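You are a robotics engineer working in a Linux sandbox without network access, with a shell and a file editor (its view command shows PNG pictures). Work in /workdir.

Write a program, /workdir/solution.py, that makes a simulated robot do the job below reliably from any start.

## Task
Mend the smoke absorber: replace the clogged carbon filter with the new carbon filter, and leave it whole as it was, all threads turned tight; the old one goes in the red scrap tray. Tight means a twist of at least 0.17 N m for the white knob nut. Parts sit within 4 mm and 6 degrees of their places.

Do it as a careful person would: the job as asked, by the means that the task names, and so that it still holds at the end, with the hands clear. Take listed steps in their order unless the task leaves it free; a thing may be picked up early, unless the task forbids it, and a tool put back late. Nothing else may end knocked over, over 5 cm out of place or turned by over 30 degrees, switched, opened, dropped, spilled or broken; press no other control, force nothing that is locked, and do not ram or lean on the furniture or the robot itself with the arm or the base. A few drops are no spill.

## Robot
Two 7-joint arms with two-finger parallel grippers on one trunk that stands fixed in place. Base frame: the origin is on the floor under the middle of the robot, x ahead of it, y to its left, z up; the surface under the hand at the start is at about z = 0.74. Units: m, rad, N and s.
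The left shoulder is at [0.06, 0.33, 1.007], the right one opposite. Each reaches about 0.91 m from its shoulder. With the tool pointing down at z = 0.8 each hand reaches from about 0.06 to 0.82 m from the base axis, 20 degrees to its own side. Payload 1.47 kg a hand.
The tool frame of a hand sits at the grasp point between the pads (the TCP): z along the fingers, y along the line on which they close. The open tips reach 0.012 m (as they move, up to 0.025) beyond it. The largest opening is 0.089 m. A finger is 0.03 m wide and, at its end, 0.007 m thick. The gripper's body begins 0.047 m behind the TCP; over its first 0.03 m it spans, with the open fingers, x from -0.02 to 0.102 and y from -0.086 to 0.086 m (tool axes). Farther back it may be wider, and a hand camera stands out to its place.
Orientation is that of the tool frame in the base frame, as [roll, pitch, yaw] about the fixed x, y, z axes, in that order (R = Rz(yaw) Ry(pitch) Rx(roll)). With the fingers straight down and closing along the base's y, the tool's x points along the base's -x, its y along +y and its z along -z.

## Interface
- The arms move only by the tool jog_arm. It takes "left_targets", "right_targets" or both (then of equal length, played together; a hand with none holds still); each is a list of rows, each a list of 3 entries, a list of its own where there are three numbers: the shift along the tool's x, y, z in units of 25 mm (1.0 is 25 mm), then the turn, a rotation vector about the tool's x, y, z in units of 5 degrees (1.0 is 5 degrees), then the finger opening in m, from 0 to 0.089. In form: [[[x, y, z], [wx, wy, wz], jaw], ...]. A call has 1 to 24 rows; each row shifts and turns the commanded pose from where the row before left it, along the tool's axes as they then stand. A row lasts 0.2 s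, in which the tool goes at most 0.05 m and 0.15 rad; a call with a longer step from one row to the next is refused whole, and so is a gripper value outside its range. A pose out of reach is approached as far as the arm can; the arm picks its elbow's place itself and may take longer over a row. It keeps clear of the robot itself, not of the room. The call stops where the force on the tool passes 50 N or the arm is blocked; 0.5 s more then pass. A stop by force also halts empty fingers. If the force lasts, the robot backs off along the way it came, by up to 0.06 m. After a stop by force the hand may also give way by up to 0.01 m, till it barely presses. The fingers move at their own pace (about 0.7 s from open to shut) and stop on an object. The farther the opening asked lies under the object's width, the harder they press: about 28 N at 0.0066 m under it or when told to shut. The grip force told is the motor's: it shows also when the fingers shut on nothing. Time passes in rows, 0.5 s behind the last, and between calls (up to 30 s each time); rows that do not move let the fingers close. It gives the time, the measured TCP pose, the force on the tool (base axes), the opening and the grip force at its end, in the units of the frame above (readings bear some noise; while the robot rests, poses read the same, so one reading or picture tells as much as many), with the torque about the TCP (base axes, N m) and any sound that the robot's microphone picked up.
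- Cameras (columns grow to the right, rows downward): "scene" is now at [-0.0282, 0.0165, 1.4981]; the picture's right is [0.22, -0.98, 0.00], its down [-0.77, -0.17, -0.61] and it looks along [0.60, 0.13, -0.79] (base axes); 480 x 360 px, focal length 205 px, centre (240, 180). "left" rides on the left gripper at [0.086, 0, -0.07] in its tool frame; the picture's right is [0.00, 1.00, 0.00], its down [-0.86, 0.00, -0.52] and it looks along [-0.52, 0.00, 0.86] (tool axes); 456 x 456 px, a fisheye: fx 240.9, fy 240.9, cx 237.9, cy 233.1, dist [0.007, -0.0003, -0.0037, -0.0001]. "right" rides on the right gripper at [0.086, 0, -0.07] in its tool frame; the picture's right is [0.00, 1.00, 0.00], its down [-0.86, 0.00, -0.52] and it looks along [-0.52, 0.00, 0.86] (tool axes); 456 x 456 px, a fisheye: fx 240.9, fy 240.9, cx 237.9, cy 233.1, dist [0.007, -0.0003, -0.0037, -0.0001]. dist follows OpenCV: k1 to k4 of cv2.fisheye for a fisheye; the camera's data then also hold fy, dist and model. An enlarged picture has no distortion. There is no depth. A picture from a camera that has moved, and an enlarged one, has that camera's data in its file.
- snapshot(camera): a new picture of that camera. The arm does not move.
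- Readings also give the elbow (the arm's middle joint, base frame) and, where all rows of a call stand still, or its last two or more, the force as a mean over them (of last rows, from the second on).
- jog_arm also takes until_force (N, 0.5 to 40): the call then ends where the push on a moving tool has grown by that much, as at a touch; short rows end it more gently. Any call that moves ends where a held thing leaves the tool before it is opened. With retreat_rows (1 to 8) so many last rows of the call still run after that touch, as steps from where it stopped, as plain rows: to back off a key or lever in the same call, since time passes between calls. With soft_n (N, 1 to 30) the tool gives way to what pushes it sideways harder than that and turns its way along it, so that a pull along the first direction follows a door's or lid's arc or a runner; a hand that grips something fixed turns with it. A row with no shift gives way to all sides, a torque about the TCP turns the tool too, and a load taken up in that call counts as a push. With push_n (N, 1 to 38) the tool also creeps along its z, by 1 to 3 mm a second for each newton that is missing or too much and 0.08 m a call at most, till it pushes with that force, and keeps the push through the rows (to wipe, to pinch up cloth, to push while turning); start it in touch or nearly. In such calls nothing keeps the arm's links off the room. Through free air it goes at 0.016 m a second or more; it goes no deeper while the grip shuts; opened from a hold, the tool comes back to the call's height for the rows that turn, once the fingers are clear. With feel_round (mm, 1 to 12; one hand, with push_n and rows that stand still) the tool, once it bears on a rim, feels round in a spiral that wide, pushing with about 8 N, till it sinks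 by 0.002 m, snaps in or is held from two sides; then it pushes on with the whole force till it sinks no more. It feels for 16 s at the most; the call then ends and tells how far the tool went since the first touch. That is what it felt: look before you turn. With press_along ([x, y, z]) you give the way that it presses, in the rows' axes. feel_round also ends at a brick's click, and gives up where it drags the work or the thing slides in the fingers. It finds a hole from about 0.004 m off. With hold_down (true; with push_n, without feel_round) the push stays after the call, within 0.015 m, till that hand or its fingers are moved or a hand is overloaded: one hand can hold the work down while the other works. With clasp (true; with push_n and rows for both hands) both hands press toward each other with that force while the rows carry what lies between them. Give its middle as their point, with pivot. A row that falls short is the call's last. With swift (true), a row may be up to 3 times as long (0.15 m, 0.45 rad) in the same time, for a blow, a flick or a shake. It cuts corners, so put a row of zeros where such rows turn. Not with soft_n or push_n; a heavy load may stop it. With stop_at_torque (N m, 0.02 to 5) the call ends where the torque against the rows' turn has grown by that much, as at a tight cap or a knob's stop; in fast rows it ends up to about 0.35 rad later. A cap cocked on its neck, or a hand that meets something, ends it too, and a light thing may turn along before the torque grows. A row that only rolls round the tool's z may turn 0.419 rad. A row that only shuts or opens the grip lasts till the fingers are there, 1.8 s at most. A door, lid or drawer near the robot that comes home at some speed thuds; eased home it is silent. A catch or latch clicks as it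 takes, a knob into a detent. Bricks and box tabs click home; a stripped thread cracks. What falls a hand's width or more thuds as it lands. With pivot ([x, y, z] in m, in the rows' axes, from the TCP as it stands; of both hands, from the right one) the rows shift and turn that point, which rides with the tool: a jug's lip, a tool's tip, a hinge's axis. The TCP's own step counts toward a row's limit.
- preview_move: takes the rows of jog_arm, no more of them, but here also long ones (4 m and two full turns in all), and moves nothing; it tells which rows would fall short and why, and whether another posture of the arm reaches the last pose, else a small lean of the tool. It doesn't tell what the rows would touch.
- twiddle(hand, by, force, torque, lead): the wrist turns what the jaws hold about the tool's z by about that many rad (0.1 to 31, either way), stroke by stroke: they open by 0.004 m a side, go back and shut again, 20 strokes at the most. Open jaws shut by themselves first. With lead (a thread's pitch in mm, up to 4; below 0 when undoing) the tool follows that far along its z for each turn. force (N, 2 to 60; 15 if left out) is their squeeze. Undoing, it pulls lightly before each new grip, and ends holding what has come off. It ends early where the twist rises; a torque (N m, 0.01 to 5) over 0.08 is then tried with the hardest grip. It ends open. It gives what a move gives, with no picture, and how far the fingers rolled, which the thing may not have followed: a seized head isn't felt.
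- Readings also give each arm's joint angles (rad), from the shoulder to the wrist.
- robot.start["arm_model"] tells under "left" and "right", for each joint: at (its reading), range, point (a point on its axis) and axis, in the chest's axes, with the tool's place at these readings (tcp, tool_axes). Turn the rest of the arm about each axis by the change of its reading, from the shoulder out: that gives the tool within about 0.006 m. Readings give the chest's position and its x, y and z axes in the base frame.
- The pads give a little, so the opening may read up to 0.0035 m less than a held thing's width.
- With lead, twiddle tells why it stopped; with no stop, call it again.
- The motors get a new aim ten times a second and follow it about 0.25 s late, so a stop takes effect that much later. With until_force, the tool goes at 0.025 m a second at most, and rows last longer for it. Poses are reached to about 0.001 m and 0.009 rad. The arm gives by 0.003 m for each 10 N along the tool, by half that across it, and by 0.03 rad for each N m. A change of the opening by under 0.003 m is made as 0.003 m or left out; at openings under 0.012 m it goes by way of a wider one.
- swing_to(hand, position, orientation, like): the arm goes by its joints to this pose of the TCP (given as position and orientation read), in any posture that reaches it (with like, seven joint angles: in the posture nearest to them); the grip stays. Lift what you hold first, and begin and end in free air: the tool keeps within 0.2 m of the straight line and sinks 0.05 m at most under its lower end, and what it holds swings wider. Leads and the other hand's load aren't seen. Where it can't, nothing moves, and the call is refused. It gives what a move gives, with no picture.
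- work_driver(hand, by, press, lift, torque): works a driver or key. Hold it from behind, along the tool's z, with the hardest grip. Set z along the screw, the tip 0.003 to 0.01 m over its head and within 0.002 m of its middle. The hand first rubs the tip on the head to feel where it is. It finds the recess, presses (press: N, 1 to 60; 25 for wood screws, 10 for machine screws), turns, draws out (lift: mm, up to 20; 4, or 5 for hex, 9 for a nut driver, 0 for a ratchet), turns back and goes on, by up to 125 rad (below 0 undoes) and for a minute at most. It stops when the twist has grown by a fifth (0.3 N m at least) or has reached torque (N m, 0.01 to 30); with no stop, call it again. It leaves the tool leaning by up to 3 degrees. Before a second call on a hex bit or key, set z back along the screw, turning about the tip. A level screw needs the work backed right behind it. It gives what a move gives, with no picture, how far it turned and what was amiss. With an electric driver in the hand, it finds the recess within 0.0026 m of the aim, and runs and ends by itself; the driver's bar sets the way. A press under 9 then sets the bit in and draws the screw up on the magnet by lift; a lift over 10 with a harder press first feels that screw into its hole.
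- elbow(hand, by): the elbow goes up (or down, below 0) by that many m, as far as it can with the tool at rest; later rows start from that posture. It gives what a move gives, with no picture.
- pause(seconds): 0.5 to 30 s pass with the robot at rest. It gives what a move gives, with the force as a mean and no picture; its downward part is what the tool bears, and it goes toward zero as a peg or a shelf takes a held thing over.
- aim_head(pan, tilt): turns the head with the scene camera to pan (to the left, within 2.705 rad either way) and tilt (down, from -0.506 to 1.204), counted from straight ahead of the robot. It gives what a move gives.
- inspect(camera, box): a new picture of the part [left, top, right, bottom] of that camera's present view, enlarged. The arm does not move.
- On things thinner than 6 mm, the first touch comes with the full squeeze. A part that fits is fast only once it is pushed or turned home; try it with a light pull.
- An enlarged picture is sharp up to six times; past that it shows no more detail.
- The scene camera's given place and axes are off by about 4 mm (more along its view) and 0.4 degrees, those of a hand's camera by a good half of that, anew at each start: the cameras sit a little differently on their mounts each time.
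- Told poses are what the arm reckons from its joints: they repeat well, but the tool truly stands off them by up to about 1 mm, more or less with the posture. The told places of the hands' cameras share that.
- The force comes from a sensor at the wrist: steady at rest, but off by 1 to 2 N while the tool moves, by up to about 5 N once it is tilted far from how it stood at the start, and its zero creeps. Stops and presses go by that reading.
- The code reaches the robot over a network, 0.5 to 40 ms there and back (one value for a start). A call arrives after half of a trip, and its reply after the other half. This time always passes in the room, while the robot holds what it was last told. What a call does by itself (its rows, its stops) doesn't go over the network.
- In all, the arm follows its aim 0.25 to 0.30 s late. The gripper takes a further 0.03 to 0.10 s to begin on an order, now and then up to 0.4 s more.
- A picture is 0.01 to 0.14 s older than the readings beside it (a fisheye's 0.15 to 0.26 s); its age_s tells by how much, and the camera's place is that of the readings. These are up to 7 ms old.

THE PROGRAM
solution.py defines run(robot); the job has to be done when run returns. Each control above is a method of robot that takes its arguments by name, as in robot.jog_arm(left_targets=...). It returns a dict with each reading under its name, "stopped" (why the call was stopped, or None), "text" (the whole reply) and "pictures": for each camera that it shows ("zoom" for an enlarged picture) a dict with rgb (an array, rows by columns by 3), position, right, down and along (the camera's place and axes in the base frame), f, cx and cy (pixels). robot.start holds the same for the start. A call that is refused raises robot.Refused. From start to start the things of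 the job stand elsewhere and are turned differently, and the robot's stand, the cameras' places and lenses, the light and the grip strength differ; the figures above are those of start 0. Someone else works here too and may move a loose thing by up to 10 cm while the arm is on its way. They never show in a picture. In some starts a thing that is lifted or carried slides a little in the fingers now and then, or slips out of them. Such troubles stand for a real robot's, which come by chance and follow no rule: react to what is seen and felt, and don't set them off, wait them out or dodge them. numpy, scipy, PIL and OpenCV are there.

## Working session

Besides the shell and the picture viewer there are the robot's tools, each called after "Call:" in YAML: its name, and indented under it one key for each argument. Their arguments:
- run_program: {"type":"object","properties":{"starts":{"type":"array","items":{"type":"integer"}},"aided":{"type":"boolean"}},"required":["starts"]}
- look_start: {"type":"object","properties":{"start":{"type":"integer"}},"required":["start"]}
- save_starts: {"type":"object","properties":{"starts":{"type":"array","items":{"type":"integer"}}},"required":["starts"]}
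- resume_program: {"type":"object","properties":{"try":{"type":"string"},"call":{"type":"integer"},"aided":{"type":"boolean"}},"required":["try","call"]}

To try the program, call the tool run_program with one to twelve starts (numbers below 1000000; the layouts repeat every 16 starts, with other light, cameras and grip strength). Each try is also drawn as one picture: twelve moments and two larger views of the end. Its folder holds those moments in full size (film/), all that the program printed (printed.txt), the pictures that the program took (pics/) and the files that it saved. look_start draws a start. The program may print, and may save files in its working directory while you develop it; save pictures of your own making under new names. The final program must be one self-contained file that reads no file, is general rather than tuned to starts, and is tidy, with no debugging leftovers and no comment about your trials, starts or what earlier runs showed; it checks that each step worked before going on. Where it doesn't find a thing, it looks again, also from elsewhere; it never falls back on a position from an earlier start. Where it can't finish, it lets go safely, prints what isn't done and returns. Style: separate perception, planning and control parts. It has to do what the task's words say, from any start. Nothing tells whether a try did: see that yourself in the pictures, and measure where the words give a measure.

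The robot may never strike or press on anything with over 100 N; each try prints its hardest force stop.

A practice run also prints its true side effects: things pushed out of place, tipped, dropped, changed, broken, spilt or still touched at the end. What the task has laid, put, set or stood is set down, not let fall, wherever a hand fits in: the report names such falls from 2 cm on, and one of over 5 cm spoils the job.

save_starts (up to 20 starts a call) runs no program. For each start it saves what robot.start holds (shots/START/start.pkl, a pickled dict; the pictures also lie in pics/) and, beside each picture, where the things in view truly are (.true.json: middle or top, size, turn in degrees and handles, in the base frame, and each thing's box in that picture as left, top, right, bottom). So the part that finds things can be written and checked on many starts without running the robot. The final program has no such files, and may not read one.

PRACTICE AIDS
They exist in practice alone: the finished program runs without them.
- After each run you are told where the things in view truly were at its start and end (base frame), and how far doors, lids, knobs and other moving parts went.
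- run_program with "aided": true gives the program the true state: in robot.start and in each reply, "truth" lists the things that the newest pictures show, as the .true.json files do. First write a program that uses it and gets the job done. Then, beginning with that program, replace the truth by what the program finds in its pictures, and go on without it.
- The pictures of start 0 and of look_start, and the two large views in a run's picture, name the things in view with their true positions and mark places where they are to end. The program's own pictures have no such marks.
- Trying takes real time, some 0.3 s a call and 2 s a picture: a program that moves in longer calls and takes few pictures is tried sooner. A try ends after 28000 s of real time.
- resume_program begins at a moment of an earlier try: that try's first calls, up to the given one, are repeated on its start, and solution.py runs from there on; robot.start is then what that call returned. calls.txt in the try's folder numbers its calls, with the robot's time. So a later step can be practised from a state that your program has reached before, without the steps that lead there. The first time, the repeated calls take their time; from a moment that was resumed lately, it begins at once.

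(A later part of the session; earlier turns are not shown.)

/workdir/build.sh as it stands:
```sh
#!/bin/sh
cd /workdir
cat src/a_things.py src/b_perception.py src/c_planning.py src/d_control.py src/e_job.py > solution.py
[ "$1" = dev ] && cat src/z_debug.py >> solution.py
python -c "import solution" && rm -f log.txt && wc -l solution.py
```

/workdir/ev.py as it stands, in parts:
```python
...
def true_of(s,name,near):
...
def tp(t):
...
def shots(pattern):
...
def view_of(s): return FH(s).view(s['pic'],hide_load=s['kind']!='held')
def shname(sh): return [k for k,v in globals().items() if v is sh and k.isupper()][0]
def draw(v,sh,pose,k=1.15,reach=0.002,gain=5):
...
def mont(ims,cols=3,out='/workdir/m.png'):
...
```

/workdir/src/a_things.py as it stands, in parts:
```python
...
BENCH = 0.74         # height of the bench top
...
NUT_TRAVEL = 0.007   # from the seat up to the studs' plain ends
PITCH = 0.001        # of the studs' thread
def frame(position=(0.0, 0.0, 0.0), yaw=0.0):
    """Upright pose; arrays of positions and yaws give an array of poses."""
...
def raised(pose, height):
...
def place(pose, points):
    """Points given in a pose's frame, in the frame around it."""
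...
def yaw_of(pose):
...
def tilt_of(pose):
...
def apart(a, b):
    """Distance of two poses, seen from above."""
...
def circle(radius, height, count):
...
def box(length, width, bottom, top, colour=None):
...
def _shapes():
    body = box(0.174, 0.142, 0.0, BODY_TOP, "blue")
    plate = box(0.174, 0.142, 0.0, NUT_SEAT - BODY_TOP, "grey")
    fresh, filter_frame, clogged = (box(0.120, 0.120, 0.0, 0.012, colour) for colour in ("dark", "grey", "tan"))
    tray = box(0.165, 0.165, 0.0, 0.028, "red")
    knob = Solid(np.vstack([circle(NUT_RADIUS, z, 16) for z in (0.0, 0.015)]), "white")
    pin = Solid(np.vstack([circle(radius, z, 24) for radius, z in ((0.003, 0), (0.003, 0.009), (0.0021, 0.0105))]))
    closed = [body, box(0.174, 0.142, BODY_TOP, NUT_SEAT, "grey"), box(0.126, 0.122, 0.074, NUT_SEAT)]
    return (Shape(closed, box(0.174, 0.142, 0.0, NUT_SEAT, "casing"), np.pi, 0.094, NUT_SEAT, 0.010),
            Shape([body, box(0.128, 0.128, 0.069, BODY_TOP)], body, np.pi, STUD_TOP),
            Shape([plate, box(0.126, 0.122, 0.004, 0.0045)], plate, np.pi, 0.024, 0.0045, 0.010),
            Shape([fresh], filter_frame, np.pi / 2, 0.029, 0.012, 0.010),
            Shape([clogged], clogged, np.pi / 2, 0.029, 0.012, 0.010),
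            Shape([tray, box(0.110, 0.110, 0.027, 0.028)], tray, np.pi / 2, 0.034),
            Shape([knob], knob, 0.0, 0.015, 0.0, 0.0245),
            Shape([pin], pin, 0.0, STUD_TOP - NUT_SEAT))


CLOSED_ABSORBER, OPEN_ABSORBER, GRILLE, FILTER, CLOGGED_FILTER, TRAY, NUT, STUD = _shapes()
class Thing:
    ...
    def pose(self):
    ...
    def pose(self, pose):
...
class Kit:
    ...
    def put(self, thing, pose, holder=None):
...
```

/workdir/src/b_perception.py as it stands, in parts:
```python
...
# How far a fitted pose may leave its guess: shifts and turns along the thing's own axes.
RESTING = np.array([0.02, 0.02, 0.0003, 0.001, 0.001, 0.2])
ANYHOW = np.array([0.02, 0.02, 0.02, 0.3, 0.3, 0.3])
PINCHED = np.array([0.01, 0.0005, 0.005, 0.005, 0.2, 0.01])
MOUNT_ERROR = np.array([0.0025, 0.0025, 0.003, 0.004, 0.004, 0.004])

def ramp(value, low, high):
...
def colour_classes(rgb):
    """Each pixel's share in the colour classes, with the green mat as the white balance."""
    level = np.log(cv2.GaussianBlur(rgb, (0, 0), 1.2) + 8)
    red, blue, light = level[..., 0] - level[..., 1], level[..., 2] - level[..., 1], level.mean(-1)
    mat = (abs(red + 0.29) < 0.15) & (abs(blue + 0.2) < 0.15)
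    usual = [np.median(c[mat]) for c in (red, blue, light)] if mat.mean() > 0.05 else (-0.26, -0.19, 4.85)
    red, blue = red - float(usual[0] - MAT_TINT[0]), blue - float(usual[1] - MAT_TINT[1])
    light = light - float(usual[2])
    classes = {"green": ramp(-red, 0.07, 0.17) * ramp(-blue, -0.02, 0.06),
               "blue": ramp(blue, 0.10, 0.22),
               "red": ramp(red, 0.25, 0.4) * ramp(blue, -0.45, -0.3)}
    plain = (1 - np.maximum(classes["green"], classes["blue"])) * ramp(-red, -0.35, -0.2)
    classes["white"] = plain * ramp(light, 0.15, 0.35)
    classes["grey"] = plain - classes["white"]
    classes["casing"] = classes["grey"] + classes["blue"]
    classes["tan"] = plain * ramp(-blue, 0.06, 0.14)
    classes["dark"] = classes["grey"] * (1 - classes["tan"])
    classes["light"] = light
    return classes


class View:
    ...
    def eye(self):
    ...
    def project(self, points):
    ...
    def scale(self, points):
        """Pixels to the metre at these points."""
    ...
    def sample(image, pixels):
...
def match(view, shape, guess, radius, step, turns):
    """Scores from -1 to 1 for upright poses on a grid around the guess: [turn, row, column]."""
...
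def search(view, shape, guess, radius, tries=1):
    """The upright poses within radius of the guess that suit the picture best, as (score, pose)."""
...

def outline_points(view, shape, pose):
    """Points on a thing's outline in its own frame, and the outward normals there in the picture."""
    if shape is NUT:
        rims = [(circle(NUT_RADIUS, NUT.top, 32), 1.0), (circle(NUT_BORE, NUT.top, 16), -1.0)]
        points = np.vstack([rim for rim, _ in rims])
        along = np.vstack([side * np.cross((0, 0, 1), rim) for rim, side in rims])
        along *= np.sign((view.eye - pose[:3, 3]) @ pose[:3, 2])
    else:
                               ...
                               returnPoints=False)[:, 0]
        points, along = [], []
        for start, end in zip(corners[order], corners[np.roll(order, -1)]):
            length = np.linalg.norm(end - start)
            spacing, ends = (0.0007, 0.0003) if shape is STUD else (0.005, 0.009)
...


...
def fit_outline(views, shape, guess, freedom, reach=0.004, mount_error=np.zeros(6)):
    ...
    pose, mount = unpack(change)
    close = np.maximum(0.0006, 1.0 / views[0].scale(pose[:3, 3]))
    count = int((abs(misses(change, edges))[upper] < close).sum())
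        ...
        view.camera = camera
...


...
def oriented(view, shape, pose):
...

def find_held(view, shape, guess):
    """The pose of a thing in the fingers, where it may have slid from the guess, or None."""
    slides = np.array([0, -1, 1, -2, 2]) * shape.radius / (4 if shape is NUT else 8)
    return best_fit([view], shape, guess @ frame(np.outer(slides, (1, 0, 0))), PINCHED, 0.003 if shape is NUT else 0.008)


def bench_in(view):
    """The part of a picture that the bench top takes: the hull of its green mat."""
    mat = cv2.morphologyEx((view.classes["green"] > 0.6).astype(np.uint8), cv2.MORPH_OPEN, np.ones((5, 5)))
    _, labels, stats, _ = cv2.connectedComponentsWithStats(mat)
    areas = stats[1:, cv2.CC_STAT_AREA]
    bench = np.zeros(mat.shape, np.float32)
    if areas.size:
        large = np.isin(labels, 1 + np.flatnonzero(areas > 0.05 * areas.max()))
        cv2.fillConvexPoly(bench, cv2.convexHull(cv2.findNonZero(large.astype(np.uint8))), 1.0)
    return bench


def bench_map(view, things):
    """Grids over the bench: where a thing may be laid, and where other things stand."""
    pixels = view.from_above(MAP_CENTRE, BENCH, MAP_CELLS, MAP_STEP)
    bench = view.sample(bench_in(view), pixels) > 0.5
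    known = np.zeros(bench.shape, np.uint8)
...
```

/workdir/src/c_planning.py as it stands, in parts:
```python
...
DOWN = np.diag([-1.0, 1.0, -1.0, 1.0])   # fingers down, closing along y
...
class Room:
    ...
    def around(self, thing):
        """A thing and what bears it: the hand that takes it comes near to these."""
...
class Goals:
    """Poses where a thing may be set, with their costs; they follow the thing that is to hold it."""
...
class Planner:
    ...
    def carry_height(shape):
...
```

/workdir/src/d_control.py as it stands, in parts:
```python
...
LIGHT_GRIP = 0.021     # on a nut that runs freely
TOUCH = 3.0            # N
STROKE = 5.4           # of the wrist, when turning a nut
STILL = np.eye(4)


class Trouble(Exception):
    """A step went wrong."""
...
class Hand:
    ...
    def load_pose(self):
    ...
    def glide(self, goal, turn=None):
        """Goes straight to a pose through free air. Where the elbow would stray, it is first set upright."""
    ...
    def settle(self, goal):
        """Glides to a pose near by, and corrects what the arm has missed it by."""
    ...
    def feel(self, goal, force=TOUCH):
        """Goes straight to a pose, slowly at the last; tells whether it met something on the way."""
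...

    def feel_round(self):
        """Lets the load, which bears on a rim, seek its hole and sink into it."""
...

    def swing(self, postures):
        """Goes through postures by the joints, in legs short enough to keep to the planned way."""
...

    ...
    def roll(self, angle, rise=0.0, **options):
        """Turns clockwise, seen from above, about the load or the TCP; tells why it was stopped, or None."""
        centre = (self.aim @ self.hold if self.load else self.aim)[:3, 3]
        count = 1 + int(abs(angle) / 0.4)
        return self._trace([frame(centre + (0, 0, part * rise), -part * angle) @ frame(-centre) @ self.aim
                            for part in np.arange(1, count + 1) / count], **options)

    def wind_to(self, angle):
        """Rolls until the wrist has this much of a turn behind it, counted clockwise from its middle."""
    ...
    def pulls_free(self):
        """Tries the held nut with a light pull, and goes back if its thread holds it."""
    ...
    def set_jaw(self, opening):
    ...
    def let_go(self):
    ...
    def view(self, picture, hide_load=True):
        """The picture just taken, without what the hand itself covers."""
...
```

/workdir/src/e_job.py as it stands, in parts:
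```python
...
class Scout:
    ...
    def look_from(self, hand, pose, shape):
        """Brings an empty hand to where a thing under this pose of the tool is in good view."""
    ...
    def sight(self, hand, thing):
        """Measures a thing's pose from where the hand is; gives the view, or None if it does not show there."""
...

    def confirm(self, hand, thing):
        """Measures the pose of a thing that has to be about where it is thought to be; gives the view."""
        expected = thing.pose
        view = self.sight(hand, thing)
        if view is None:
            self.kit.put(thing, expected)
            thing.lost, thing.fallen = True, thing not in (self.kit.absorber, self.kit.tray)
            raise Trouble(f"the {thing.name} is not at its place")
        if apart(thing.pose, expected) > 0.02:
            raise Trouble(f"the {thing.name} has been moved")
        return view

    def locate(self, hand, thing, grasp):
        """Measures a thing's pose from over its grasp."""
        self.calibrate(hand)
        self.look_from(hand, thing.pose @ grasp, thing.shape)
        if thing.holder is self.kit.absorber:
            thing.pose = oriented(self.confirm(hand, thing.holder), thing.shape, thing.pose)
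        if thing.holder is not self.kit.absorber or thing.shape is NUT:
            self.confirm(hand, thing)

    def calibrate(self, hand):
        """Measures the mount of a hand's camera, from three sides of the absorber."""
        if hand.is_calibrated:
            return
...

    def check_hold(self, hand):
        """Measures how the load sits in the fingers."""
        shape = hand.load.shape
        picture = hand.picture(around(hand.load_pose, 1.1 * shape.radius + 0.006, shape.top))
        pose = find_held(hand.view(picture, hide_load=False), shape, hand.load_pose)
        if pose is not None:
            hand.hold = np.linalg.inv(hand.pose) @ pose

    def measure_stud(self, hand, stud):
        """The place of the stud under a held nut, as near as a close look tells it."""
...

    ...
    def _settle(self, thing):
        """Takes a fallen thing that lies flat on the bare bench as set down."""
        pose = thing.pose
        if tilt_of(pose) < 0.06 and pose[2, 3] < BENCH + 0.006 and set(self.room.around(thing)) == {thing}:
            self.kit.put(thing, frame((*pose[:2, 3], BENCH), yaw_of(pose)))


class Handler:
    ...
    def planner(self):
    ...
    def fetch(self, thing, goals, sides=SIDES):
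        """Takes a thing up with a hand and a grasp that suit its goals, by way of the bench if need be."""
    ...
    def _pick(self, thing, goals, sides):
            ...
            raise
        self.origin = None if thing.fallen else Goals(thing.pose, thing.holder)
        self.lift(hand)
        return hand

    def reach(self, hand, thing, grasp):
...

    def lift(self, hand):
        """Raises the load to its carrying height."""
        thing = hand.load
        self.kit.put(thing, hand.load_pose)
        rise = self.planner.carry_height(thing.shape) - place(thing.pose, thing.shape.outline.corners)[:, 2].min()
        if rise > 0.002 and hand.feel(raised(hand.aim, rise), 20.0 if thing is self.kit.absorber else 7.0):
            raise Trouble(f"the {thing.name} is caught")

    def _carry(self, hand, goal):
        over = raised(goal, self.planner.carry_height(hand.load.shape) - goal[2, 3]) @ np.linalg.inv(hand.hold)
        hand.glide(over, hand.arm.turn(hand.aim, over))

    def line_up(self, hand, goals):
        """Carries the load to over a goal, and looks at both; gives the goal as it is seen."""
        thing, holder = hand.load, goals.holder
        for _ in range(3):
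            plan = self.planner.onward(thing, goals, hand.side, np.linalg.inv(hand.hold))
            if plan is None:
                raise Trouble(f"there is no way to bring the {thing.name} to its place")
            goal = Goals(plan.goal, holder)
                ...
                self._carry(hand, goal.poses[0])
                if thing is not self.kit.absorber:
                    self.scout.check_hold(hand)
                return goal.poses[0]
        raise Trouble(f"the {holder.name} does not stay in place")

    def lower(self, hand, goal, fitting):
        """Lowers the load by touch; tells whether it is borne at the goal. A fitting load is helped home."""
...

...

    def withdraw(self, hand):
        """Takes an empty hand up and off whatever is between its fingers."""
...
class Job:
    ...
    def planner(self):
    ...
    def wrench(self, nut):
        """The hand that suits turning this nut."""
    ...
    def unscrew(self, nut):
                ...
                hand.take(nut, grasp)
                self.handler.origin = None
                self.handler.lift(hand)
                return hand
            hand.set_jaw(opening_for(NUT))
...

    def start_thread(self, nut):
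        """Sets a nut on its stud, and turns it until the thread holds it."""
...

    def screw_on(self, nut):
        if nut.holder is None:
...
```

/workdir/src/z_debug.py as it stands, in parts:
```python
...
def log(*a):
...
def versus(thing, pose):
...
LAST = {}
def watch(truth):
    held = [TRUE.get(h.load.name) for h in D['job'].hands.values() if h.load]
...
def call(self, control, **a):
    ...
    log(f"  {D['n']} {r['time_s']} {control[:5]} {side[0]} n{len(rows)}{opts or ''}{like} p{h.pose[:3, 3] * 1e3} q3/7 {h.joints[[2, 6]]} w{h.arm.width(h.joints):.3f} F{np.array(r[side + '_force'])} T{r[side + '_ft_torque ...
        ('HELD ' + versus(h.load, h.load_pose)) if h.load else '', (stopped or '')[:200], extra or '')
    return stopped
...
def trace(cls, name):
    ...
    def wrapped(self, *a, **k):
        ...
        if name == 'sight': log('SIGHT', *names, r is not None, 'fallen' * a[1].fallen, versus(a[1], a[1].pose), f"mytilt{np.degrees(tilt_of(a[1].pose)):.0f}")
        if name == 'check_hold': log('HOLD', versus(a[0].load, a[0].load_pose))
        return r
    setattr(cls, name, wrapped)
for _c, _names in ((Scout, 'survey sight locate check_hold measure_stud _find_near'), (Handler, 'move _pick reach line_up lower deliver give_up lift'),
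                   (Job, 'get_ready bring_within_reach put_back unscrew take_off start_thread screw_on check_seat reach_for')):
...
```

```bash
cd /workdir && cat > lg.sh <<'E'
#!/bin/sh
# lg.sh RUN pattern before after [width]
grep -B${3:-8} -A${4:-8} -E "$2" runs/$1/log.txt | sed -e 's/jog_a //' -e 's/q3\/7 \[[^]]*\] w[0-9.]* //' -e "s/{'until_force': /uf/" -e "s/{'stop_at_torque': /st/" -e 's/stopped in row/STOP/' -e 's/(left hand)://' -e 's/(right hand)://' -e 's/  */ /g' | cut -c1-${5:-170}
E
chmod +x lg.sh; ./lg.sh 012_start1 feel_round 16 14; echo; grep -h -A3 "^LOWER" runs/012_start[23]/log.txt | grep "STOP\|stopped" | sed -e 's/q3\/7 \[[^]]*\] w[0-9.]* //' | cut -c1-150
```

```text
CHECK_HOLD left
 414 679.3 l n1 p[683.7 77.7 867.2] F[ 0.4 0. -0.2] T0.0 gap25.3 HELD err[-1.66 -0.77] dz-0.7 yaw34 tilt2 
 picture 56 left
 best NUT True sup/n [ 0.81 30. ] d[-1.08 -0.01 0.08][ 0.01 1.3 -0. ]
HOLD err[-1.58 -1.67] dz-0.8 yaw34 tilt2
 416 681.2 l n6 p[684.9 80.1 867.5] F[ 0.3 -0.4 -0.1] T0.0 gap25.3 HELD err[ 0.75 -0.48] dz-1.1 yaw34 tilt2 
MEASURE_STUD left
 417 682.1 l n1 p[683.9 80. 866.7] F[ 0.4 -0.4 0. ] T0.0 gap25.3 HELD err[ 0.76 -0.37] dz-0.3 yaw34 tilt2 
 picture 57 left
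 fit STUD sup1.00 n5 d[ 0.06 -1.08 0. ][ 0. -0. 0.] 
LOWER left
 419 682.9 l n1 p[684.6 77.1 867. ] F[ 0.6 -0.4 -0.2] T0.01 gap25.3 HELD err[ 0.72 -0.78] dz-0.6 yaw34 tilt1 
 420 684.8 l n9uf3.0} p[685.4 77.1 853.6] F[ 0.4 -1.4 1.1] T0.0 gap25.0 HELD err[ 0.88 -0.79] dz-0.2 yaw34 tilt0 STOP 7 the force on the tool changed by as much as was as
EVENT smoke absorber moved [623. 35. 783.] -> [622. 41. 783.] tilt 0
EVENT new carbon filter moved [623. 34. 792.] -> [623. 41. 792.] tilt 0
EVENT absorber grille moved [623. 35. 822.] -> [622. 42. 822.] tilt 0
 421 702.1 l n2{'push_n': 8.0, 'feel_round': 4.0} p[682.9 85.2 847.3] F[-4.7 8. 7.7] T-0.01 gap25.0 HELD err[0.75 0.02] dz1.1 yaw37 tilt0 ['the left tool went since the f
 422 703.3 l n1 p[682.9 85.2 847.3] F[ 0.6 -0.8 -0.2] T0.0 gap25.0 HELD err[0.77 0.04] dz1.1 yaw37 tilt0 
 423 706.7 l n14st0.2} p[684.3 84.7 844.2] F[0.8 6.2 5.4] T0.02 gap24.0 HELD err[-1.34 -0.01] dz3.2 yaw47 tilt0 
 424 707.8 l n3 p[684.3 84.7 844.2] F[2.1 6.2 3. ] T0.02 gap24.0 HELD err[-1.34 -0.05] dz3.2 yaw47 tilt0 
 425 708.6 l n1 p[684.3 84.7 844.2] F[1.3 6.6 4.5] T0.02 gap24.0 HELD err[-1.34 -0.05] dz3.2 yaw47 tilt0 
 426 709.9 l n1 p[684.2 84.7 844.1] F[ 0.2 -0.4 -0.1] T0.01 gap35.5 
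 427 710.9 l n2 p[680.8 79.1 869.9] F[0.7 0. 0. ] T0.01 gap35.5 
REACH_FOR second nut
LOCATE left second nut
 428 712.3 swing l n0 dq0.00 p[680.8 79.8 940.7] F[ 0.4 -0.6 0.5] T0.0 gap35.5 
 429 716.1 swing l n0 dq0.02 p[684. 78.2 939.3] F[ 0.3 -0.2 -0.1] T0.01 gap35.5 
 430 717.0 swing l n0 dq0.01 p[683.7 78.1 884.6] F[ 0.9 -1. 0.5] T0.0 gap35.5 
 431 718.0 l n1 p[683.8 78. 883.5] F[ 0.3 -0.4 -0.3] T0.0 gap49.6 
 432 718.7 l n1 p[683.8 78. 883.6] F[ 0.5 -0.3 -0.1] T0.0 gap49.6 
 picture 58 left

  40 55.6 jog_a r n8{'until_force': 10.0} p[657.  -63.3 842.1] F[ 1.2  0.2 -9.8] T0.0 gap10.0 HELD err[0.04 0.19] dz-0.1 yaw-0 tilt0 stopped in row 8 
  106 173.4 jog_a l n24{'until_force': 3.0} p[601.5  67.5 767.2] F[ 0.  -0.1  0.7] T0.0 gap24.5 HELD err[-0.14  0.54] dz0.6 yaw-43 tilt1 stopped in ro
  161 277.0 jog_a r n24{'until_force': 3.0} p[ 551.1 -161.9  767.1] F[-0.1 -0.7  0.6] T0.01 gap24.8 HELD err[ 0.02 -0.12] dz0.3 yaw87 tilt0 stopped in
  182 310.3 jog_a l n24{'until_force': 3.0} p[753.3  91.2 774.4] F[-1.1  0.4  1.9] T-0.04 gap10.0 HELD err[ 0.02 -0.01] dz-1.2 yaw-0 tilt0 stopped in 
  207 346.6 jog_a r n24{'until_force': 3.0} p[451.6  82.9 783.5] F[ 0.3 -0.6  0.8] T0.01 gap10.0 HELD err[-0.24 -1.65] dz-0.1 yaw0 tilt0 stopped in ro
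  231 386.1 jog_a r n17{'until_force': 3.0} p[657.4 -63.2 817.4] F[ 0.  -0.6  0.5] T0.02 gap10.0 HELD err[-0.17  0.63] dz1.2 yaw-0 tilt0 stopped in ro
  256 423.0 jog_a l n11{'until_force': 3.0} p[653.9 -58.1 844.6] F[-0.1 -0.2 -0.3] T0.01 gap10.0 HELD err[-0.34 -0.16] dz-0.5 yaw-0 tilt0 stopped in r
  283 456.7 jog_a l n9{'until_force': 3.0} p[610.4  -1.9 847.8] F[-0.4  0.   0.4] T-0.02 gap24.0 HELD err[ 0.78 -0.11] dz1.3 yaw-44 tilt0 stopped in r
  360 610.4 jog_a r n9{'until_force': 3.0} p[ 698.6 -120.9  847.6] F[ 1.  -0.5  0.3] T-0.01 gap24.5 HELD err[-0.03  0.31] dz0.6 yaw71 tilt0 stopped in
  424 753.3 jog_a r n8{'until_force': 10.0} p[697.4 -43.3 842.5] F[ 0.9 -0.6 -7.9] T-0.01 gap10.0 HELD err[-0.47  0.25] dz-0.5 yaw-0 tilt0 stopped in 
  27 43.2 jog_a l n7{'until_force': 10.0} p[600.6  99.6 841.6] F[-0.6  0.  -8. ] T-0.06 gap10.0 HELD err[1.51 0.43] dz0.4 yaw-0 tilt0 stopped in row 7
  80 137.3 jog_a l n24{'until_force': 3.0} p[437.1 100.6 767.7] F[ 0.3 -0.1 -0.3] T0.01 gap24.4 HELD err[0.36 1.47] dz0.8 yaw10 tilt1 stopped in row 2
  132 233.9 jog_a l n24{'until_force': 3.0} p[ 546.  -137.9  767.2] F[0.3 0.  0.1] T0.0 gap24.8 HELD err[0.22 0.9 ] dz1.0 yaw1 tilt1 stopped in row 24
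  151 262.1 jog_a l n24{'until_force': 3.0} p[781.3 119.7 775.9] F[ 0.8 -0.5 -0.1] T0.03 gap10.0 HELD err[-7.54  0.13] dz-0.5 yaw1 tilt0 stopped in ro
  217 358.3 jog_a r n24{'until_force': 3.0} p[678.6 -85.7 783.6] F[-0.1 -0.3  0.2] T-0.01 gap10.0 HELD err[1.24 0.69] dz1.1 yaw0 tilt0 stopped in row 
  262 426.0 jog_a r n17{'until_force': 3.0} p[602.2 100.  817.6] F[ 0.3 -0.1  0.5] T-0.01 gap10.0 HELD err[0.48 0.14] dz1.7 yaw-0 tilt0 stopped in row
  287 463.1 jog_a l n11{'until_force': 3.0} p[592.7  99.9 845.7] F[ 0.2  0.5 -0.6] T-0.02 gap10.0 HELD err[0.63 0.01] dz0.1 yaw0 tilt0 stopped in row 
  313 497.4 jog_a l n9{'until_force': 3.0} p[525.7 100.3 847.7] F[0.5 0.8 0. ] T-0.01 gap24.4 HELD err[-0.23 -0.14] dz0.9 yaw11 tilt0 stopped in row 8
  384 636.9 jog_a l n9{'until_force': 3.0} p[674.9 100.2 848. ] F[ 1.  -0.7 -0.3] T0.02 gap24.8 HELD err[-0.03 -0.17] dz0.3 yaw1 tilt0 stopped in row 
  449 773.2 jog_a l n7{'until_force': 10.0} p[671.5 119.8 842.2] F[ 0.5  1.1 -9.6] T-0.03 gap10.0 HELD err[0.39 0.11] dz-0.2 yaw-0 tilt0 stopped in ro
```

```bash
cd /workdir && cat > t3.py <<'E'
from ev import *
ims=[]
for s in shots('012*[123]'):
    if s['kind']!='held' or s['shape'] is NUT: continue
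    g=s['tool']@s['hold']; t=true_of(s,s['name'],g)
    print(s['id'],s['name'],'prior err',(tp(t)-g)[:3,3]*1e3,s['log'].strip()[:100],s['after'][:40])
    if np.linalg.norm((tp(t)-g)[:3,3])>0.005 or len(ims)<3: ims.append(draw(view_of(s),s['shape'],g,reach=0.008,gain=1))
mont(ims)
E
python t3.py
```

```text
012_start1:23 grille prior err [-0.03  0.43 -0.48] best GRILLE True sup/n [ 0.99 74.  ] d[-0.1   0.05  0.27][ 0.01 -0.32 -0.01] HOLD err[0.16 0.49] dz-0.8 yaw0 tilt0
012_start1:27 clogged filter prior err [-1.22  0.74  0.2 ] best CLOGGED_FILTER True sup/n [ 0.58 26.  ] d[10.63  0.01 -0.69][ 0.   -0.24 -0.01] HOLD err[-11.81   0.82] dz0.9 yaw0 tilt0
012_start1:31 new filter prior err [ 0.06 -0.68 -6.6 ] best FILTER True sup/n [ 0.57 25.  ] d[ 0.61  0.01 -6.07][ 0.   -0.7  -0.14] HOLD err[-0.3  -0.96] dz-0.5 yaw-0 tilt0
012_start1:35 grille prior err [-0.34  0.01 -0.18] best GRILLE True sup/n [ 0.97 73.  ] d[ 0.02 -0.24 -0.07][-0.05 -0.25 -0.07] HOLD err[-0.42  0.18] dz-0.1 yaw0 tilt0
012_start2:22 grille prior err [ 0.41  0.03 -0.06] best GRILLE True sup/n [ 0.71 53.  ] d[-0.17  0.18  1.07][0.04 0.11 0.17] HOLD err[ 0.35 -0.14] dz-1.1 yaw-0 tilt0
012_start2:26 clogged filter prior err [-0.54  0.18  0.1 ] best CLOGGED_FILTER True sup/n [ 0.84 37.  ] d[-1.55 -0.35  0.06][-0.05 -0.28  0.17] HOLD err[-0.22 -1.47] dz0.0 yaw-0 tilt0
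012_start2:30 new filter prior err [-1.02  1.09 -0.6 ] best FILTER True sup/n [ 0.91 40.  ] d[ 0.69 -0.12 -1.13][-0.02 -0.16  0.18] HOLD err[-0.72  0.51] dz0.5 yaw-0 tilt0
012_start2:34 grille prior err [ 0.45 -0.6  -0.38] best GRILLE True sup/n [ 0.96 73.  ] d[0.63 0.52 0.12][0.11 0.2  0.14] HOLD err[-0.34 -0.36] dz-0.5 yaw-0 tilt0
012_start3:15 grille prior err [ 1.91  0.16 -0.51] best GRILLE True sup/n [ 0.71 56.  ] d[9.34 0.   0.1 ][ 0.02  0.69 -0.11] HOLD err[-7.52  0.09] dz-0.6 yaw1 tilt0
012_start3:28 clogged filter prior err [0.15 0.57 0.3 ] best CLOGGED_FILTER True sup/n [ 0.7 30. ] d[-1.68 -0.3  -1.23][-0.04 -0.47 -0.15] HOLD err[1.74 1.47] dz1.5 yaw0 tilt0
012_start3:36 new filter prior err [-0.9   0.18 -0.1 ] best FILTER True sup/n [ 0.8 35. ] d[-0.6  -0.16 -1.78][-0.02 -0.32  0.14] HOLD err[-0.22  0.34] dz1.7 yaw-0 tilt0
012_start3:40 grille prior err [ 0.75 -0.04 -0.28] best GRILLE True sup/n [ 0.68 50.  ] d[ 0.09 -0.05 -0.17][-0.02  0.14  0.17] HOLD err[0.63 0.01] dz-0.1 yaw0 tilt0
```

View /workdir/m.png

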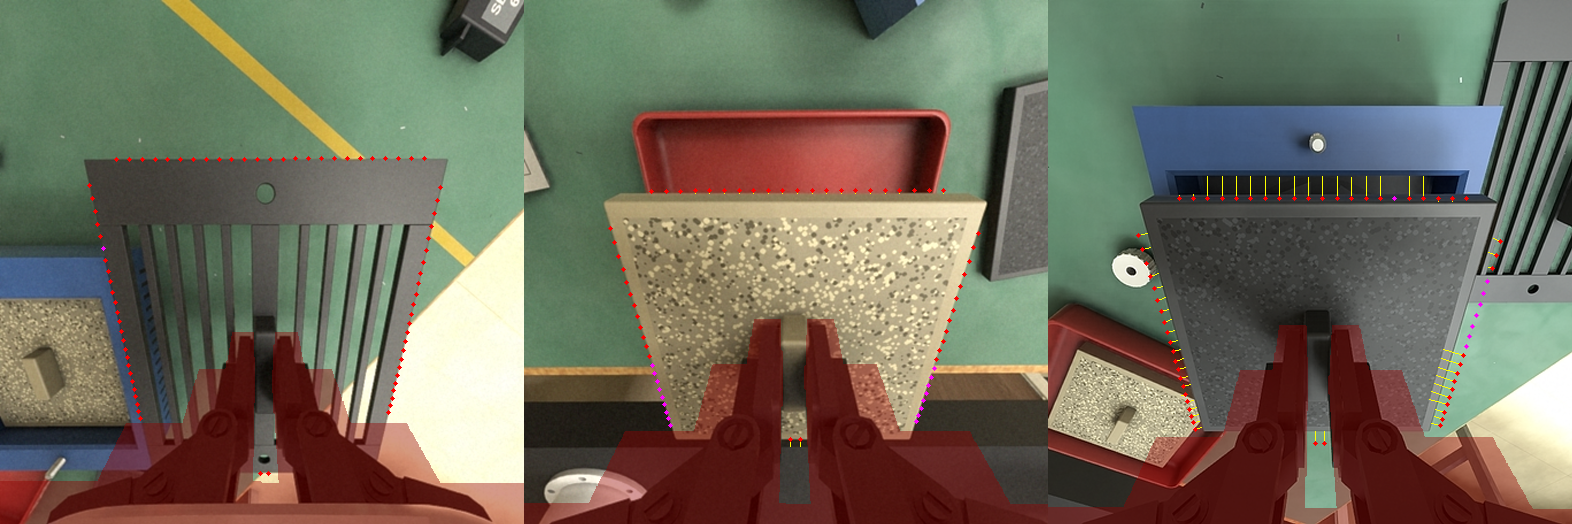

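```bash
cd /workdir && python - <<'E'
import re
def sub(f,a,b,n=1):
    s=open(f).read(); assert a in s,(f,a); open(f,'w').write(s.replace(a,b,n))
A,B='src/a_things.py','src/b_perception.py'
sub(A,'box(0.120, 0.120, 0.0, 0.012, colour)','box(0.119, 0.119, 0.0, 0.012, colour)')
sub(A,'box(0.165, 0.165, 0.0, 0.028, "red")','box(0.163, 0.163, 0.0, 0.028, "red")')
sub(B,'RESTING = np.array([0.02, 0.02, 0.0003,','RESTING = np.array([0.02, 0.02, 0.0007,')
sub(B,'classes["white"] = plain * ramp(light, 0.15, 0.35)','classes["white"] = plain * ramp(light - max(np.percentile(light, 99) - 0.8, 0.0), 0.15, 0.35)')
sub(B,'close = np.maximum(0.0006, 1.0 / views[0].scale(pose[:3, 3]))','close = np.maximum(0.0005 + shape.radius / 200, 1.0 / views[0].scale(pose[:3, 3]))')
s=open(B).read()
a=s.index('def find_held'); b=s.index('def bench_in')
s=s[:a]+'''def find_held(view, shape, guess):
    """The pose of a thing in the fingers, where it may have slid and tipped from the guess."""
    points, normals = outline_points(view, shape, guess, with_top=True)
    flank = 0.0005 * view.scale(guess[:3, 3]) + 0.5
    image = cv2.GaussianBlur(np.log(view.rgb + 8), (0, 0), flank / 2)
    pivot = frame((0, 0, (shape.shoulder + shape.height) / 2))
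    best = np.zeros(4)   # shifts along x, y and z, and the turn about y
    for span, counts in (((0.012, 0.0, 0.012, 0.16), (33, 1, 33, 9)), ((0.001, 0.001, 0.001, 0.02), (7, 7, 7, 5))):
        slides = best + np.array(list(product(*map(np.linspace, np.negative(span), span, counts))))
        poses = frame(slides[:, :3])
        poses[:, :3, :3] = Rotation.from_rotvec(np.outer(slides[:, 3], (0, 1, 0))).as_matrix()
        poses = guess @ pivot @ poses @ np.linalg.inv(pivot)
        pixels = view.project(place(poses, points))
        steps = view.sample(image, pixels + flank * normals) - view.sample(image, pixels - flank * normals)
        seen = view.sample(view.seen, pixels)
        contrast = (np.tanh(np.linalg.norm(steps, axis=2) / 0.4) * seen).sum(1) / (seen.sum(1) + 1)
        index = (contrast - HELD_PENALTY * np.linalg.norm(slides * (1, 1, 1, 0.05), axis=1)).argmax()
        best = slides[index]
    return poses[index]


'''+s[b:]
s=s.replace('PINCHED = np.array([0.01, 0.0005, 0.005, 0.005, 0.2, 0.01])\n','HELD_PENALTY = 10.0\n')
s=s.replace('def outline_points(view, shape, pose):','def outline_points(view, shape, pose, with_top=False):')
s=s.replace('''        points, along = [], []
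        for start, end in zip(corners[order], corners[np.roll(order, -1)]):
''','''        edges = set(zip(order, np.roll(order, -1)))
        if with_top:
            edges |= {(a, b) for a, b in ((1, 3), (3, 7), (7, 5), (5, 1)) if (b, a) not in edges}
        points, along = [], []
        for start, end in corners[np.array(sorted(edges))]:
''')
open(B,'w').write(s)
E
cat > t3.py <<'E'
from ev import *
import ev,collections
rng=np.random.default_rng(0)
S=[s for s in shots(sys.argv[1]) if s['kind']=='held']
for pen in (5,10,20):
  ev.HELD_PENALTY=pen
  R=collections.defaultdict(list)
  for s in S:
    g=s['tool']@s['hold']; t=true_of(s,s['name'],g)
    if not t or t['tilt']>3: continue
    v=view_of(s); T=tp(t)
    # true pose with the yaw of the grasp
    e=np.linalg.inv(g)@np.append(T[:3,3],1); g0=g@frame((e[0],0,e[2]))
    for k,d in enumerate([(0,0,0),(0,0,0.006),(0,0,-0.004),(0.006,0,0),(-0.006,0,0)]):
        p=find_held(v,s['shape'],g0@frame(d)); err=(np.linalg.inv(g0)@p)[:3,3]*1e3
        R[shname(s['shape']),k].append(err)
        if pen==10 and s['shape'] is not NUT and np.linalg.norm(err)>2.5: print(s['id'],k,err)
  print('pen',pen)
  for k,r in sorted(R.items()):
    r=np.array(r); print(' ',k,len(r),'mean',r.mean(0),'sd',r.std(0),'max',abs(r).max(0))
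E
time python t3.py '012*[123]'
```

```text
pen 5
  ('CLOGGED_FILTER', 0) 3 mean [ 0.22 -0.44  0.25] sd [0.47 0.31 0.45] max [0.88 0.67 0.75]
  ('CLOGGED_FILTER', 1) 3 mean [ 0.22 -0.44  0.25] sd [0.47 0.31 0.45] max [0.88 0.67 0.75]
  ('CLOGGED_FILTER', 2) 3 mean [ 0.22 -0.44  0.11] sd [0.47 0.31 0.31] max [0.88 0.67 0.5 ]
  ('CLOGGED_FILTER', 3) 3 mean [ 0.22 -0.44  0.25] sd [0.47 0.31 0.45] max [0.88 0.67 0.75]
  ('CLOGGED_FILTER', 4) 3 mean [ 0.22 -0.44  0.25] sd [0.47 0.31 0.45] max [0.88 0.67 0.75]
  ('FILTER', 0) 3 mean [0.36 0.   0.2 ] sd [0.48 0.27 0.98] max [0.95 0.33 1.17]
  ('FILTER', 1) 3 mean [3.75 0.11 0.33] sd [4.8  0.16 0.79] max [10.5   0.33  1.08]
  ('FILTER', 2) 3 mean [0.32 0.   0.14] sd [0.36 0.27 0.81] max [0.75 0.33 1.  ]
  ('FILTER', 3) 3 mean [3.75 0.11 0.33] sd [4.8  0.16 0.79] max [10.5   0.33  1.08]
  ('FILTER', 4) 3 mean [ 0.36 -0.    0.2 ] sd [0.48 0.27 0.98] max [0.95 0.33 1.17]
  ('GRILLE', 0) 6 mean [0.07 0.11 0.57] sd [0.71 0.31 0.27] max [1.5  0.67 1.08]
  ('GRILLE', 1) 6 mean [0.1  0.06 0.63] sd [0.78 0.36 0.26] max [1.69 0.67 1.08]
  ('GRILLE', 2) 6 mean [ 0.61 -0.   -2.46] sd [1.27 0.19 6.51] max [ 3.    0.33 17.  ]
  ('GRILLE', 3) 6 mean [1.01 0.11 0.56] sd [2.77 0.31 0.27] max [7.17 0.67 1.08]
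  ('GRILLE', 4) 6 mean [0.01 0.11 0.57] sd [0.73 0.31 0.27] max [1.5  0.67 1.08]
  ('NUT', 0) 16 mean [ 0.19 -0.19 -0.19] sd [1.06 0.33 0.81] max [2.22 0.67 2.33]
  ('NUT', 1) 16 mean [-1.38 -0.19  1.73] sd [3.04 0.46 3.64] max [10.66  1.   14.63]
  ('NUT', 2) 16 mean [ 1.21 -0.21 -1.01] sd [1.47 0.33 1.26] max [4.4  0.67 3.33]
  ('NUT', 3) 16 mean [ 1.92 -0.29 -1.19] sd [1.42 0.33 1.56] max [5.03 0.67 4.15]
  ('NUT', 4) 16 mean [-1.32 -0.17  1.13] sd [1.66 0.44 1.29] max [5.11 1.   4.19]
012_start2:30 3 [ 8.05 -0.    0.75]
012_start3:15 3 [ 7.17 -0.    0.33]
012_start3:36 3 [10.5   0.   -0.75]
pen 10
  ('CLOGGED_FILTER', 0) 3 mean [ 0.22 -0.33  0.25] sd [0.47 0.27 0.45] max [0.88 0.67 0.75]
  ('CLOGGED_FILTER', 1) 3 mean [ 0.25 -0.44  0.28] sd [0.51 0.31 0.45] max [0.96 0.67 0.75]
  ('CLOGGED_FILTER', 2) 3 mean [ 0.22 -0.44  0.11] sd [0.47 0.31 0.31] max [0.88 0.67 0.5 ]
  ('CLOGGED_FILTER', 3) 3 mean [ 0.25 -0.44  0.28] sd [0.51 0.31 0.45] max [0.96 0.67 0.75]
  ('CLOGGED_FILTER', 4) 3 mean [ 0.22 -0.44  0.25] sd [0.47 0.31 0.45] max [0.88 0.67 0.75]
  ('FILTER', 0) 3 mean [0.36 0.   0.2 ] sd [0.41 0.27 0.73] max [0.75 0.33 0.83]
  ('FILTER', 1) 3 mean [0.43 0.   0.31] sd [0.48 0.27 0.82] max [0.95 0.33 1.08]
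  ('FILTER', 2) 3 mean [0.29 0.   0.19] sd [0.39 0.27 0.85] max [0.75 0.33 1.  ]
  ('FILTER', 3) 3 mean [6.5  0.11 0.36] sd [4.05 0.16 0.8 ] max [10.5   0.33  1.08]
  ('FILTER', 4) 3 mean [ 0.36 -0.    0.2 ] sd [0.48 0.27 0.98] max [0.95 0.33 1.17]
  ('GRILLE', 0) 6 mean [0.1  0.11 0.57] sd [0.69 0.31 0.27] max [1.5  0.67 1.08]
  ('GRILLE', 1) 6 mean [0.02 0.11 0.79] sd [0.67 0.31 0.37] max [1.36 0.67 1.42]
  ('GRILLE', 2) 6 mean [0.07 0.11 0.39] sd [0.71 0.31 0.25] max [1.5  0.67 0.83]
  ('GRILLE', 3) 6 mean [1.06 0.11 0.54] sd [2.75 0.31 0.28] max [7.17 0.67 1.08]
  ('GRILLE', 4) 6 mean [-0.03  0.11  0.57] sd [0.76 0.31 0.27] max [1.5  0.67 1.08]
  ('NUT', 0) 16 mean [ 0.06 -0.21 -0.12] sd [0.57 0.29 0.36] max [1.65 0.67 0.83]
  ('NUT', 1) 16 mean [-1.42 -0.25  1.51] sd [1.55 0.51 0.83] max [3.47 1.   2.6 ]
  ('NUT', 2) 16 mean [ 1.09 -0.29 -1.28] sd [1.13 0.44 0.63] max [2.9  1.   2.58]
  ('NUT', 3) 16 mean [ 2.04 -0.31 -1.38] sd [1.35 0.32 1.53] max [5.03 0.67 4.15]
  ('NUT', 4) 16 mean [-1.7  -0.19  1.44] sd [1.57 0.47 1.19] max [5.11 1.   4.19]
pen 20
  ('CLOGGED_FILTER', 0) 3 mean [ 0.29 -0.33  0.14] sd [0.57 0.27 0.45] max [1.08 0.67 0.75]
  ('CLOGGED_FILTER', 1) 3 mean [ 0.25 -0.44  0.39] sd [0.51 0.31 0.58] max [0.96 0.67 1.08]
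  ('CLOGGED_FILTER', 2) 3 mean [ 0.29 -0.44 -0.11] sd [0.57 0.31 0.45] max [1.08 0.67 0.58]
  ('CLOGGED_FILTER', 3) 3 mean [ 0.25 -0.44  0.28] sd [0.51 0.31 0.45] max [0.96 0.67 0.75]
  ('CLOGGED_FILTER', 4) 3 mean [ 0.22 -0.44  0.25] sd [0.47 0.31 0.45] max [0.88 0.67 0.75]
  ('FILTER', 0) 3 mean [0.36 0.   0.22] sd [0.41 0.27 0.69] max [0.75 0.33 0.75]
  ('FILTER', 1) 3 mean [0.41 0.   0.39] sd [0.44 0.27 0.81] max [0.95 0.33 1.08]
  ('FILTER', 2) 3 mean [0.29 0.   0.06] sd [0.39 0.27 0.82] max [0.75 0.33 1.08]
  ('FILTER', 3) 3 mean [6.46 0.11 0.25] sd [4.03 0.16 0.76] max [10.5   0.33  1.08]
  ('FILTER', 4) 3 mean [0.29 0.   0.08] sd [0.39 0.27 0.88] max [0.75 0.33 1.17]
  ('GRILLE', 0) 6 mean [0.1  0.11 0.49] sd [0.69 0.31 0.19] max [1.5  0.67 0.75]
  ('GRILLE', 1) 6 mean [0.05 0.11 0.86] sd [0.64 0.31 0.37] max [1.36 0.67 1.42]
  ('GRILLE', 2) 6 mean [0.09 0.11 0.26] sd [0.76 0.31 0.32] max [1.64 0.67 0.83]
  ('GRILLE', 3) 6 mean [2.1  0.11 0.54] sd [3.28 0.31 0.28] max [7.08 0.67 1.08]
  ('GRILLE', 4) 6 mean [-0.06  0.11  0.51] sd [0.75 0.31 0.32] max [1.5  0.67 1.08]
  ('NUT', 0) 16 mean [-0.12 -0.21  0.06] sd [0.44 0.29 0.3 ] max [1.65 0.67 0.75]
  ('NUT', 1) 16 mean [-1.71 -0.19  1.91] sd [1.37 0.61 0.5 ] max [3.32 1.   2.5 ]
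  ('NUT', 2) 16 mean [ 1.16 -0.25 -1.41] sd [1.15 0.52 0.6 ] max [2.9  1.   2.58]
  ('NUT', 3) 16 mean [ 2.11 -0.33 -1.45] sd [1.22 0.31 1.46] max [3.56 0.67 2.67]
  ('NUT', 4) 16 mean [-2.02 -0.23  1.57] sd [1.23 0.47 1.09] max [3.47 0.67 2.76]
real	0m33.596s
user	0m33.611s
sys	0m3.423s
```

```bash
cd /workdir && python - <<'E'
def sub(f,a,b,n=1):
    s=open(f).read(); assert a in s,(f,a); open(f,'w').write(s.replace(a,b,n))
def cut(f,a,b,new=''):
    s=open(f).read(); i=s.index(a); j=s.index(b,i); open(f,'w').write(s[:i]+new+s[j:])
B,C,D,J,Z=['src/%s.py'%n for n in 'b_perception c_planning d_control e_job z_debug'.split()]
sub(B,'HELD_PENALTY = 10.0\n','')
sub(B,'contrast - HELD_PENALTY * np','contrast - 12 * np')
cut(D,'    def feel_round(self):','    def swing(')
sub(D,'STILL = np.eye(4)\n','')
sub(D,'''        count = 1 + int(abs(angle) / 0.4)
''','''        off_axis = np.linalg.norm((centre - self.aim[:3, 3])[:2]) + 0.02 * tilt_of(self.aim @ DOWN)
        count = 1 + int(abs(angle) / (0.4 if off_axis < 0.0015 else 0.14))   # only a plain roll may go so fast
''')
cut(J,'    def confirm(self, hand, thing):','    def calibrate(','''    def confirm(self, hand, thing):
        """Measures the pose of a thing that has to be about where it is thought to be; gives the view."""
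        expected = thing.pose
        view = self.sight(hand, thing)
        if view is None:
            self.kit.put(thing, expected)
            thing.lost, thing.fallen = True, thing not in (self.kit.absorber, self.kit.tray)
            raise Trouble(f"the {thing.name} is not at its place")
        if apart(thing.pose, expected) > 0.02:
            raise Trouble(f"the {thing.name} has been moved")
        return view

    def locate(self, hand, thing, grasp):
        """Measures a thing's pose from over its grasp. What sits in the absorber is found by the absorber."""
        self.calibrate(hand)
        self.look_from(hand, thing.pose @ grasp, thing.shape)
        if thing.holder is not self.kit.absorber:
            self.confirm(hand, thing)
            return
        thing.pose = oriented(self.confirm(hand, thing.holder), thing.shape, thing.pose)
        if thing.shape is NUT:
            self.sight(hand, thing)

''')
cut(J,'    def check_hold(self, hand):','    def measure_stud(','''    def check_hold(self, hand):
        """Measures how the load sits in the fingers; tells how far it has slid."""
        shape, was = hand.load.shape, hand.load_pose
        picture = hand.picture(around(was, 1.1 * shape.radius + 0.006, shape.top))
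        pose = find_held(hand.view(picture, hide_load=False), shape, hand.load_pose)
        hand.hold = np.linalg.inv(hand.pose) @ pose
        return np.linalg.norm((pose - was)[:3, 3])

''')
sub(J,'''        if tilt_of(pose) < 0.06 and pose[2, 3] < BENCH + 0.006 and''','''        if thing.shape is NUT and apart(pose, stud := self.kit.stud(thing)) < 0.004:
            self.kit.put(thing, raised(stud, np.clip(pose[2, 3] - stud[2, 3], 0.0, NUT_TRAVEL)), self.kit.absorber)
        elif tilt_of(pose) < 0.06 and pose[2, 3] < BENCH + 0.006 and''')
sub(J,'"""Takes a fallen thing that lies flat on the bare bench as set down."""','"""Takes a fallen thing as set down if it lies flat on the bare bench, or a nut on its stud."""')
sub(J,'''        self.origin = None if thing.fallen else Goals(thing.pose, thing.holder)
        self.lift(hand)
        return hand
''','''        self.origin = None if thing.fallen else Goals(thing.pose, thing.holder)
        self.lift_off(hand)
        return hand
''')
cut(J,'    def lift(self, hand):','    def _carry(','''    def lift(self, hand):
        """Raises the load to its carrying height; tells whether it came freely."""
        thing = hand.load
        rise = self.planner.carry_height(thing.shape) - place(hand.load_pose, thing.shape.outline.corners)[:, 2].min()
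        return rise < 0.002 or not hand.feel(raised(hand.aim, rise), 20.0 if thing is self.kit.absorber else 7.0)

    def lift_off(self, hand):
        """Lifts a thing that has just been gripped; one that is caught is left where it was."""
        thing, start = hand.load, hand.aim
        pose, holder, fallen = thing.pose, thing.holder, thing.fallen
        self.kit.put(thing, hand.load_pose)
        if not self.lift(hand):
            hand.feel(start)
            hand.let_go()
            self.kit.put(thing, pose, holder)
            thing.fallen = fallen
            raise Trouble(f"the {thing.name} is caught")

''')
sub(J,'''                if thing is not self.kit.absorber:
                    self.scout.check_hold(hand)
                return goal.poses[0]''','''                slid = thing is not self.kit.absorber and self.scout.check_hold(hand) > 0.002
                if slid and thing.shape is NUT and holder:
                    raise Trouble(f"the {thing.name} has slid in the fingers")
                return goal.poses[0]''')
cut(J,'    def lower(self, hand, goal, fitting):','    def withdraw(','''    def lower(self, hand, goal, snug=None):
        """Lowers the load by touch; tells whether it is borne at the goal. A fit is pushed home to within snug."""
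        target = goal @ np.linalg.inv(hand.hold)
        hand.settle(raised(target, hand.aim[2, 3] - target[2, 3]))
        borne = hand.feel(raised(target, -0.012), 10.0 if hand.load is self.kit.absorber else TOUCH)
        if snug and hand.pose[2, 3] - target[2, 3] > snug:
            borne = hand.feel(raised(target, -0.012), PUSH)
        return borne and hand.pose[2, 3] - target[2, 3] < (snug or 0.007)

    def deliver(self, hand, goals):
        """Sets the load down at one of its goals, and looks whether it lies there."""
        thing = hand.load
        for _ in range(3):
            goal = self.line_up(hand, goals)
            if self.lower(hand, goal, 0.003 if goals.holder is self.kit.absorber else None):
                break
            self.lift(hand)
        else:
            if goals.holder:
                goals.holder.lost = True
            raise Trouble(f"the {thing.name} does not come down at its place")
        hand.let_go()
        self.kit.put(thing, goal, goals.holder)
        self.scout.locate(self.withdraw(hand), thing, np.linalg.inv(hand.hold))

''')
sub(D,'TOUCH = 3.0            # N\n','TOUCH, PUSH = 3.0, 9.0   # N\n')
sub(J,'''                self.handler.origin = None
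                self.handler.lift(hand)
                return hand''','''                self.handler.origin = None
                self.handler.lift_off(hand)
                return hand''')
cut(J,'    def start_thread(self, nut):','    def screw_on(','''    def set_on_stud(self, hand, goal):
        """Lowers the held nut over its stud; where it meets the stud's end, it tries round about."""
        for shift in np.vstack([np.zeros(3), circle(0.0018, 0.0, 6)]):
            if self.handler.lower(hand, frame(shift) @ goal, 0.001):
                return True
            hand.glide(raised(hand.aim, 0.003))
        return False

    def start_thread(self, nut):
        """Sets a nut on its stud, and turns it until the thread holds it."""
        goals = Goals(self.kit.stud(nut, NUT_TRAVEL) @ frame(yaw=np.radians(np.arange(0, 360, 30))), self.kit.absorber)
        hand = self.handler.fetch(nut, goals, [self.wrench(nut).side])
        height = self.handler.line_up(hand, goals)[2, 3]
        hand.wind_to(-STROKE / 2)
        stud = self.scout.measure_stud(hand, self.kit.stud(nut))
        if not self.set_on_stud(hand, frame((*stud[:2, 3], height), yaw_of(hand.load_pose))):
            raise Trouble(f"the {nut.name} does not go over its stud")
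        hand.set_jaw(LIGHT_GRIP)
        hand.roll(STROKE, -1.5 * PITCH, stop_at_torque=0.2)
        if hand.pulls_free():
            raise Trouble(f"the {nut.name} does not take its thread")
        hand.let_go()
        self.kit.put(nut, self.kit.stud(nut, NUT_TRAVEL - PITCH), self.kit.absorber)
        self.handler.withdraw(hand)

''')
sub(Z,"def watch(truth):",'''def in_hand(h):
    t = true_of(h.load.name, h.load_pose)
    if not t: return ''
    return f"rel{(np.linalg.inv(h.pose) @ [*t['centre'], 1])[:3] * 1e3}"
def watch(truth):''')
sub(Z,"('HELD ' + versus(h.load, h.load_pose))","('HELD ' + versus(h.load, h.load_pose) + ' ' + in_hand(h))")
sub(Z,"deliver give_up lift'","deliver give_up lift_off'")
sub(Z,"if name == 'check_hold': log('HOLD', versus(a[0].load, a[0].load_pose))","if name == 'check_hold': log('HOLD', versus(a[0].load, a[0].load_pose), f'slid{r * 1e3:.1f}')\n        if name == 'lower': log('LOWERED', r, f'over{(a[0].load_pose[2, 3] - a[1][2, 3]) * 1e3:.1f}', a[0].load.name, a[2:])")
E
./build.sh dev
cat > held.py <<'E'
import re,sys,glob
import numpy as np
for d in sorted(glob.glob('runs/%s*'%sys.argv[1])):
    prev=None; name=''; ph=''
    for l in open(d+'/log.txt'):
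        if l.startswith(('MOVE','UNSCREW','SCREW_ON')): name=l.strip()
        if re.match('[A-Z_]+ ',l): ph=l.split()[0]
        m=re.search(r'tilt(\S+) rel\[\s*(\S+)\s+(\S+)\s+(\S+?)\s*\]',l)
        if not m:
            if l.startswith(('LIFT_OFF',)): prev=None
            continue
        v=np.array([float(x) for x in m.groups()])
        if prev is not None and (abs(v-prev)[1:].max()>2.2 or abs(v-prev)[0]>2):
            print(d[5:],name,ph,l.split()[0],l.split()[1],'tilt',prev[0],v[0],'d',(v-prev)[1:].round(1),re.search(r'gap\S+',l)[0])
        prev=v
E
```

```text
1905 solution.py
```

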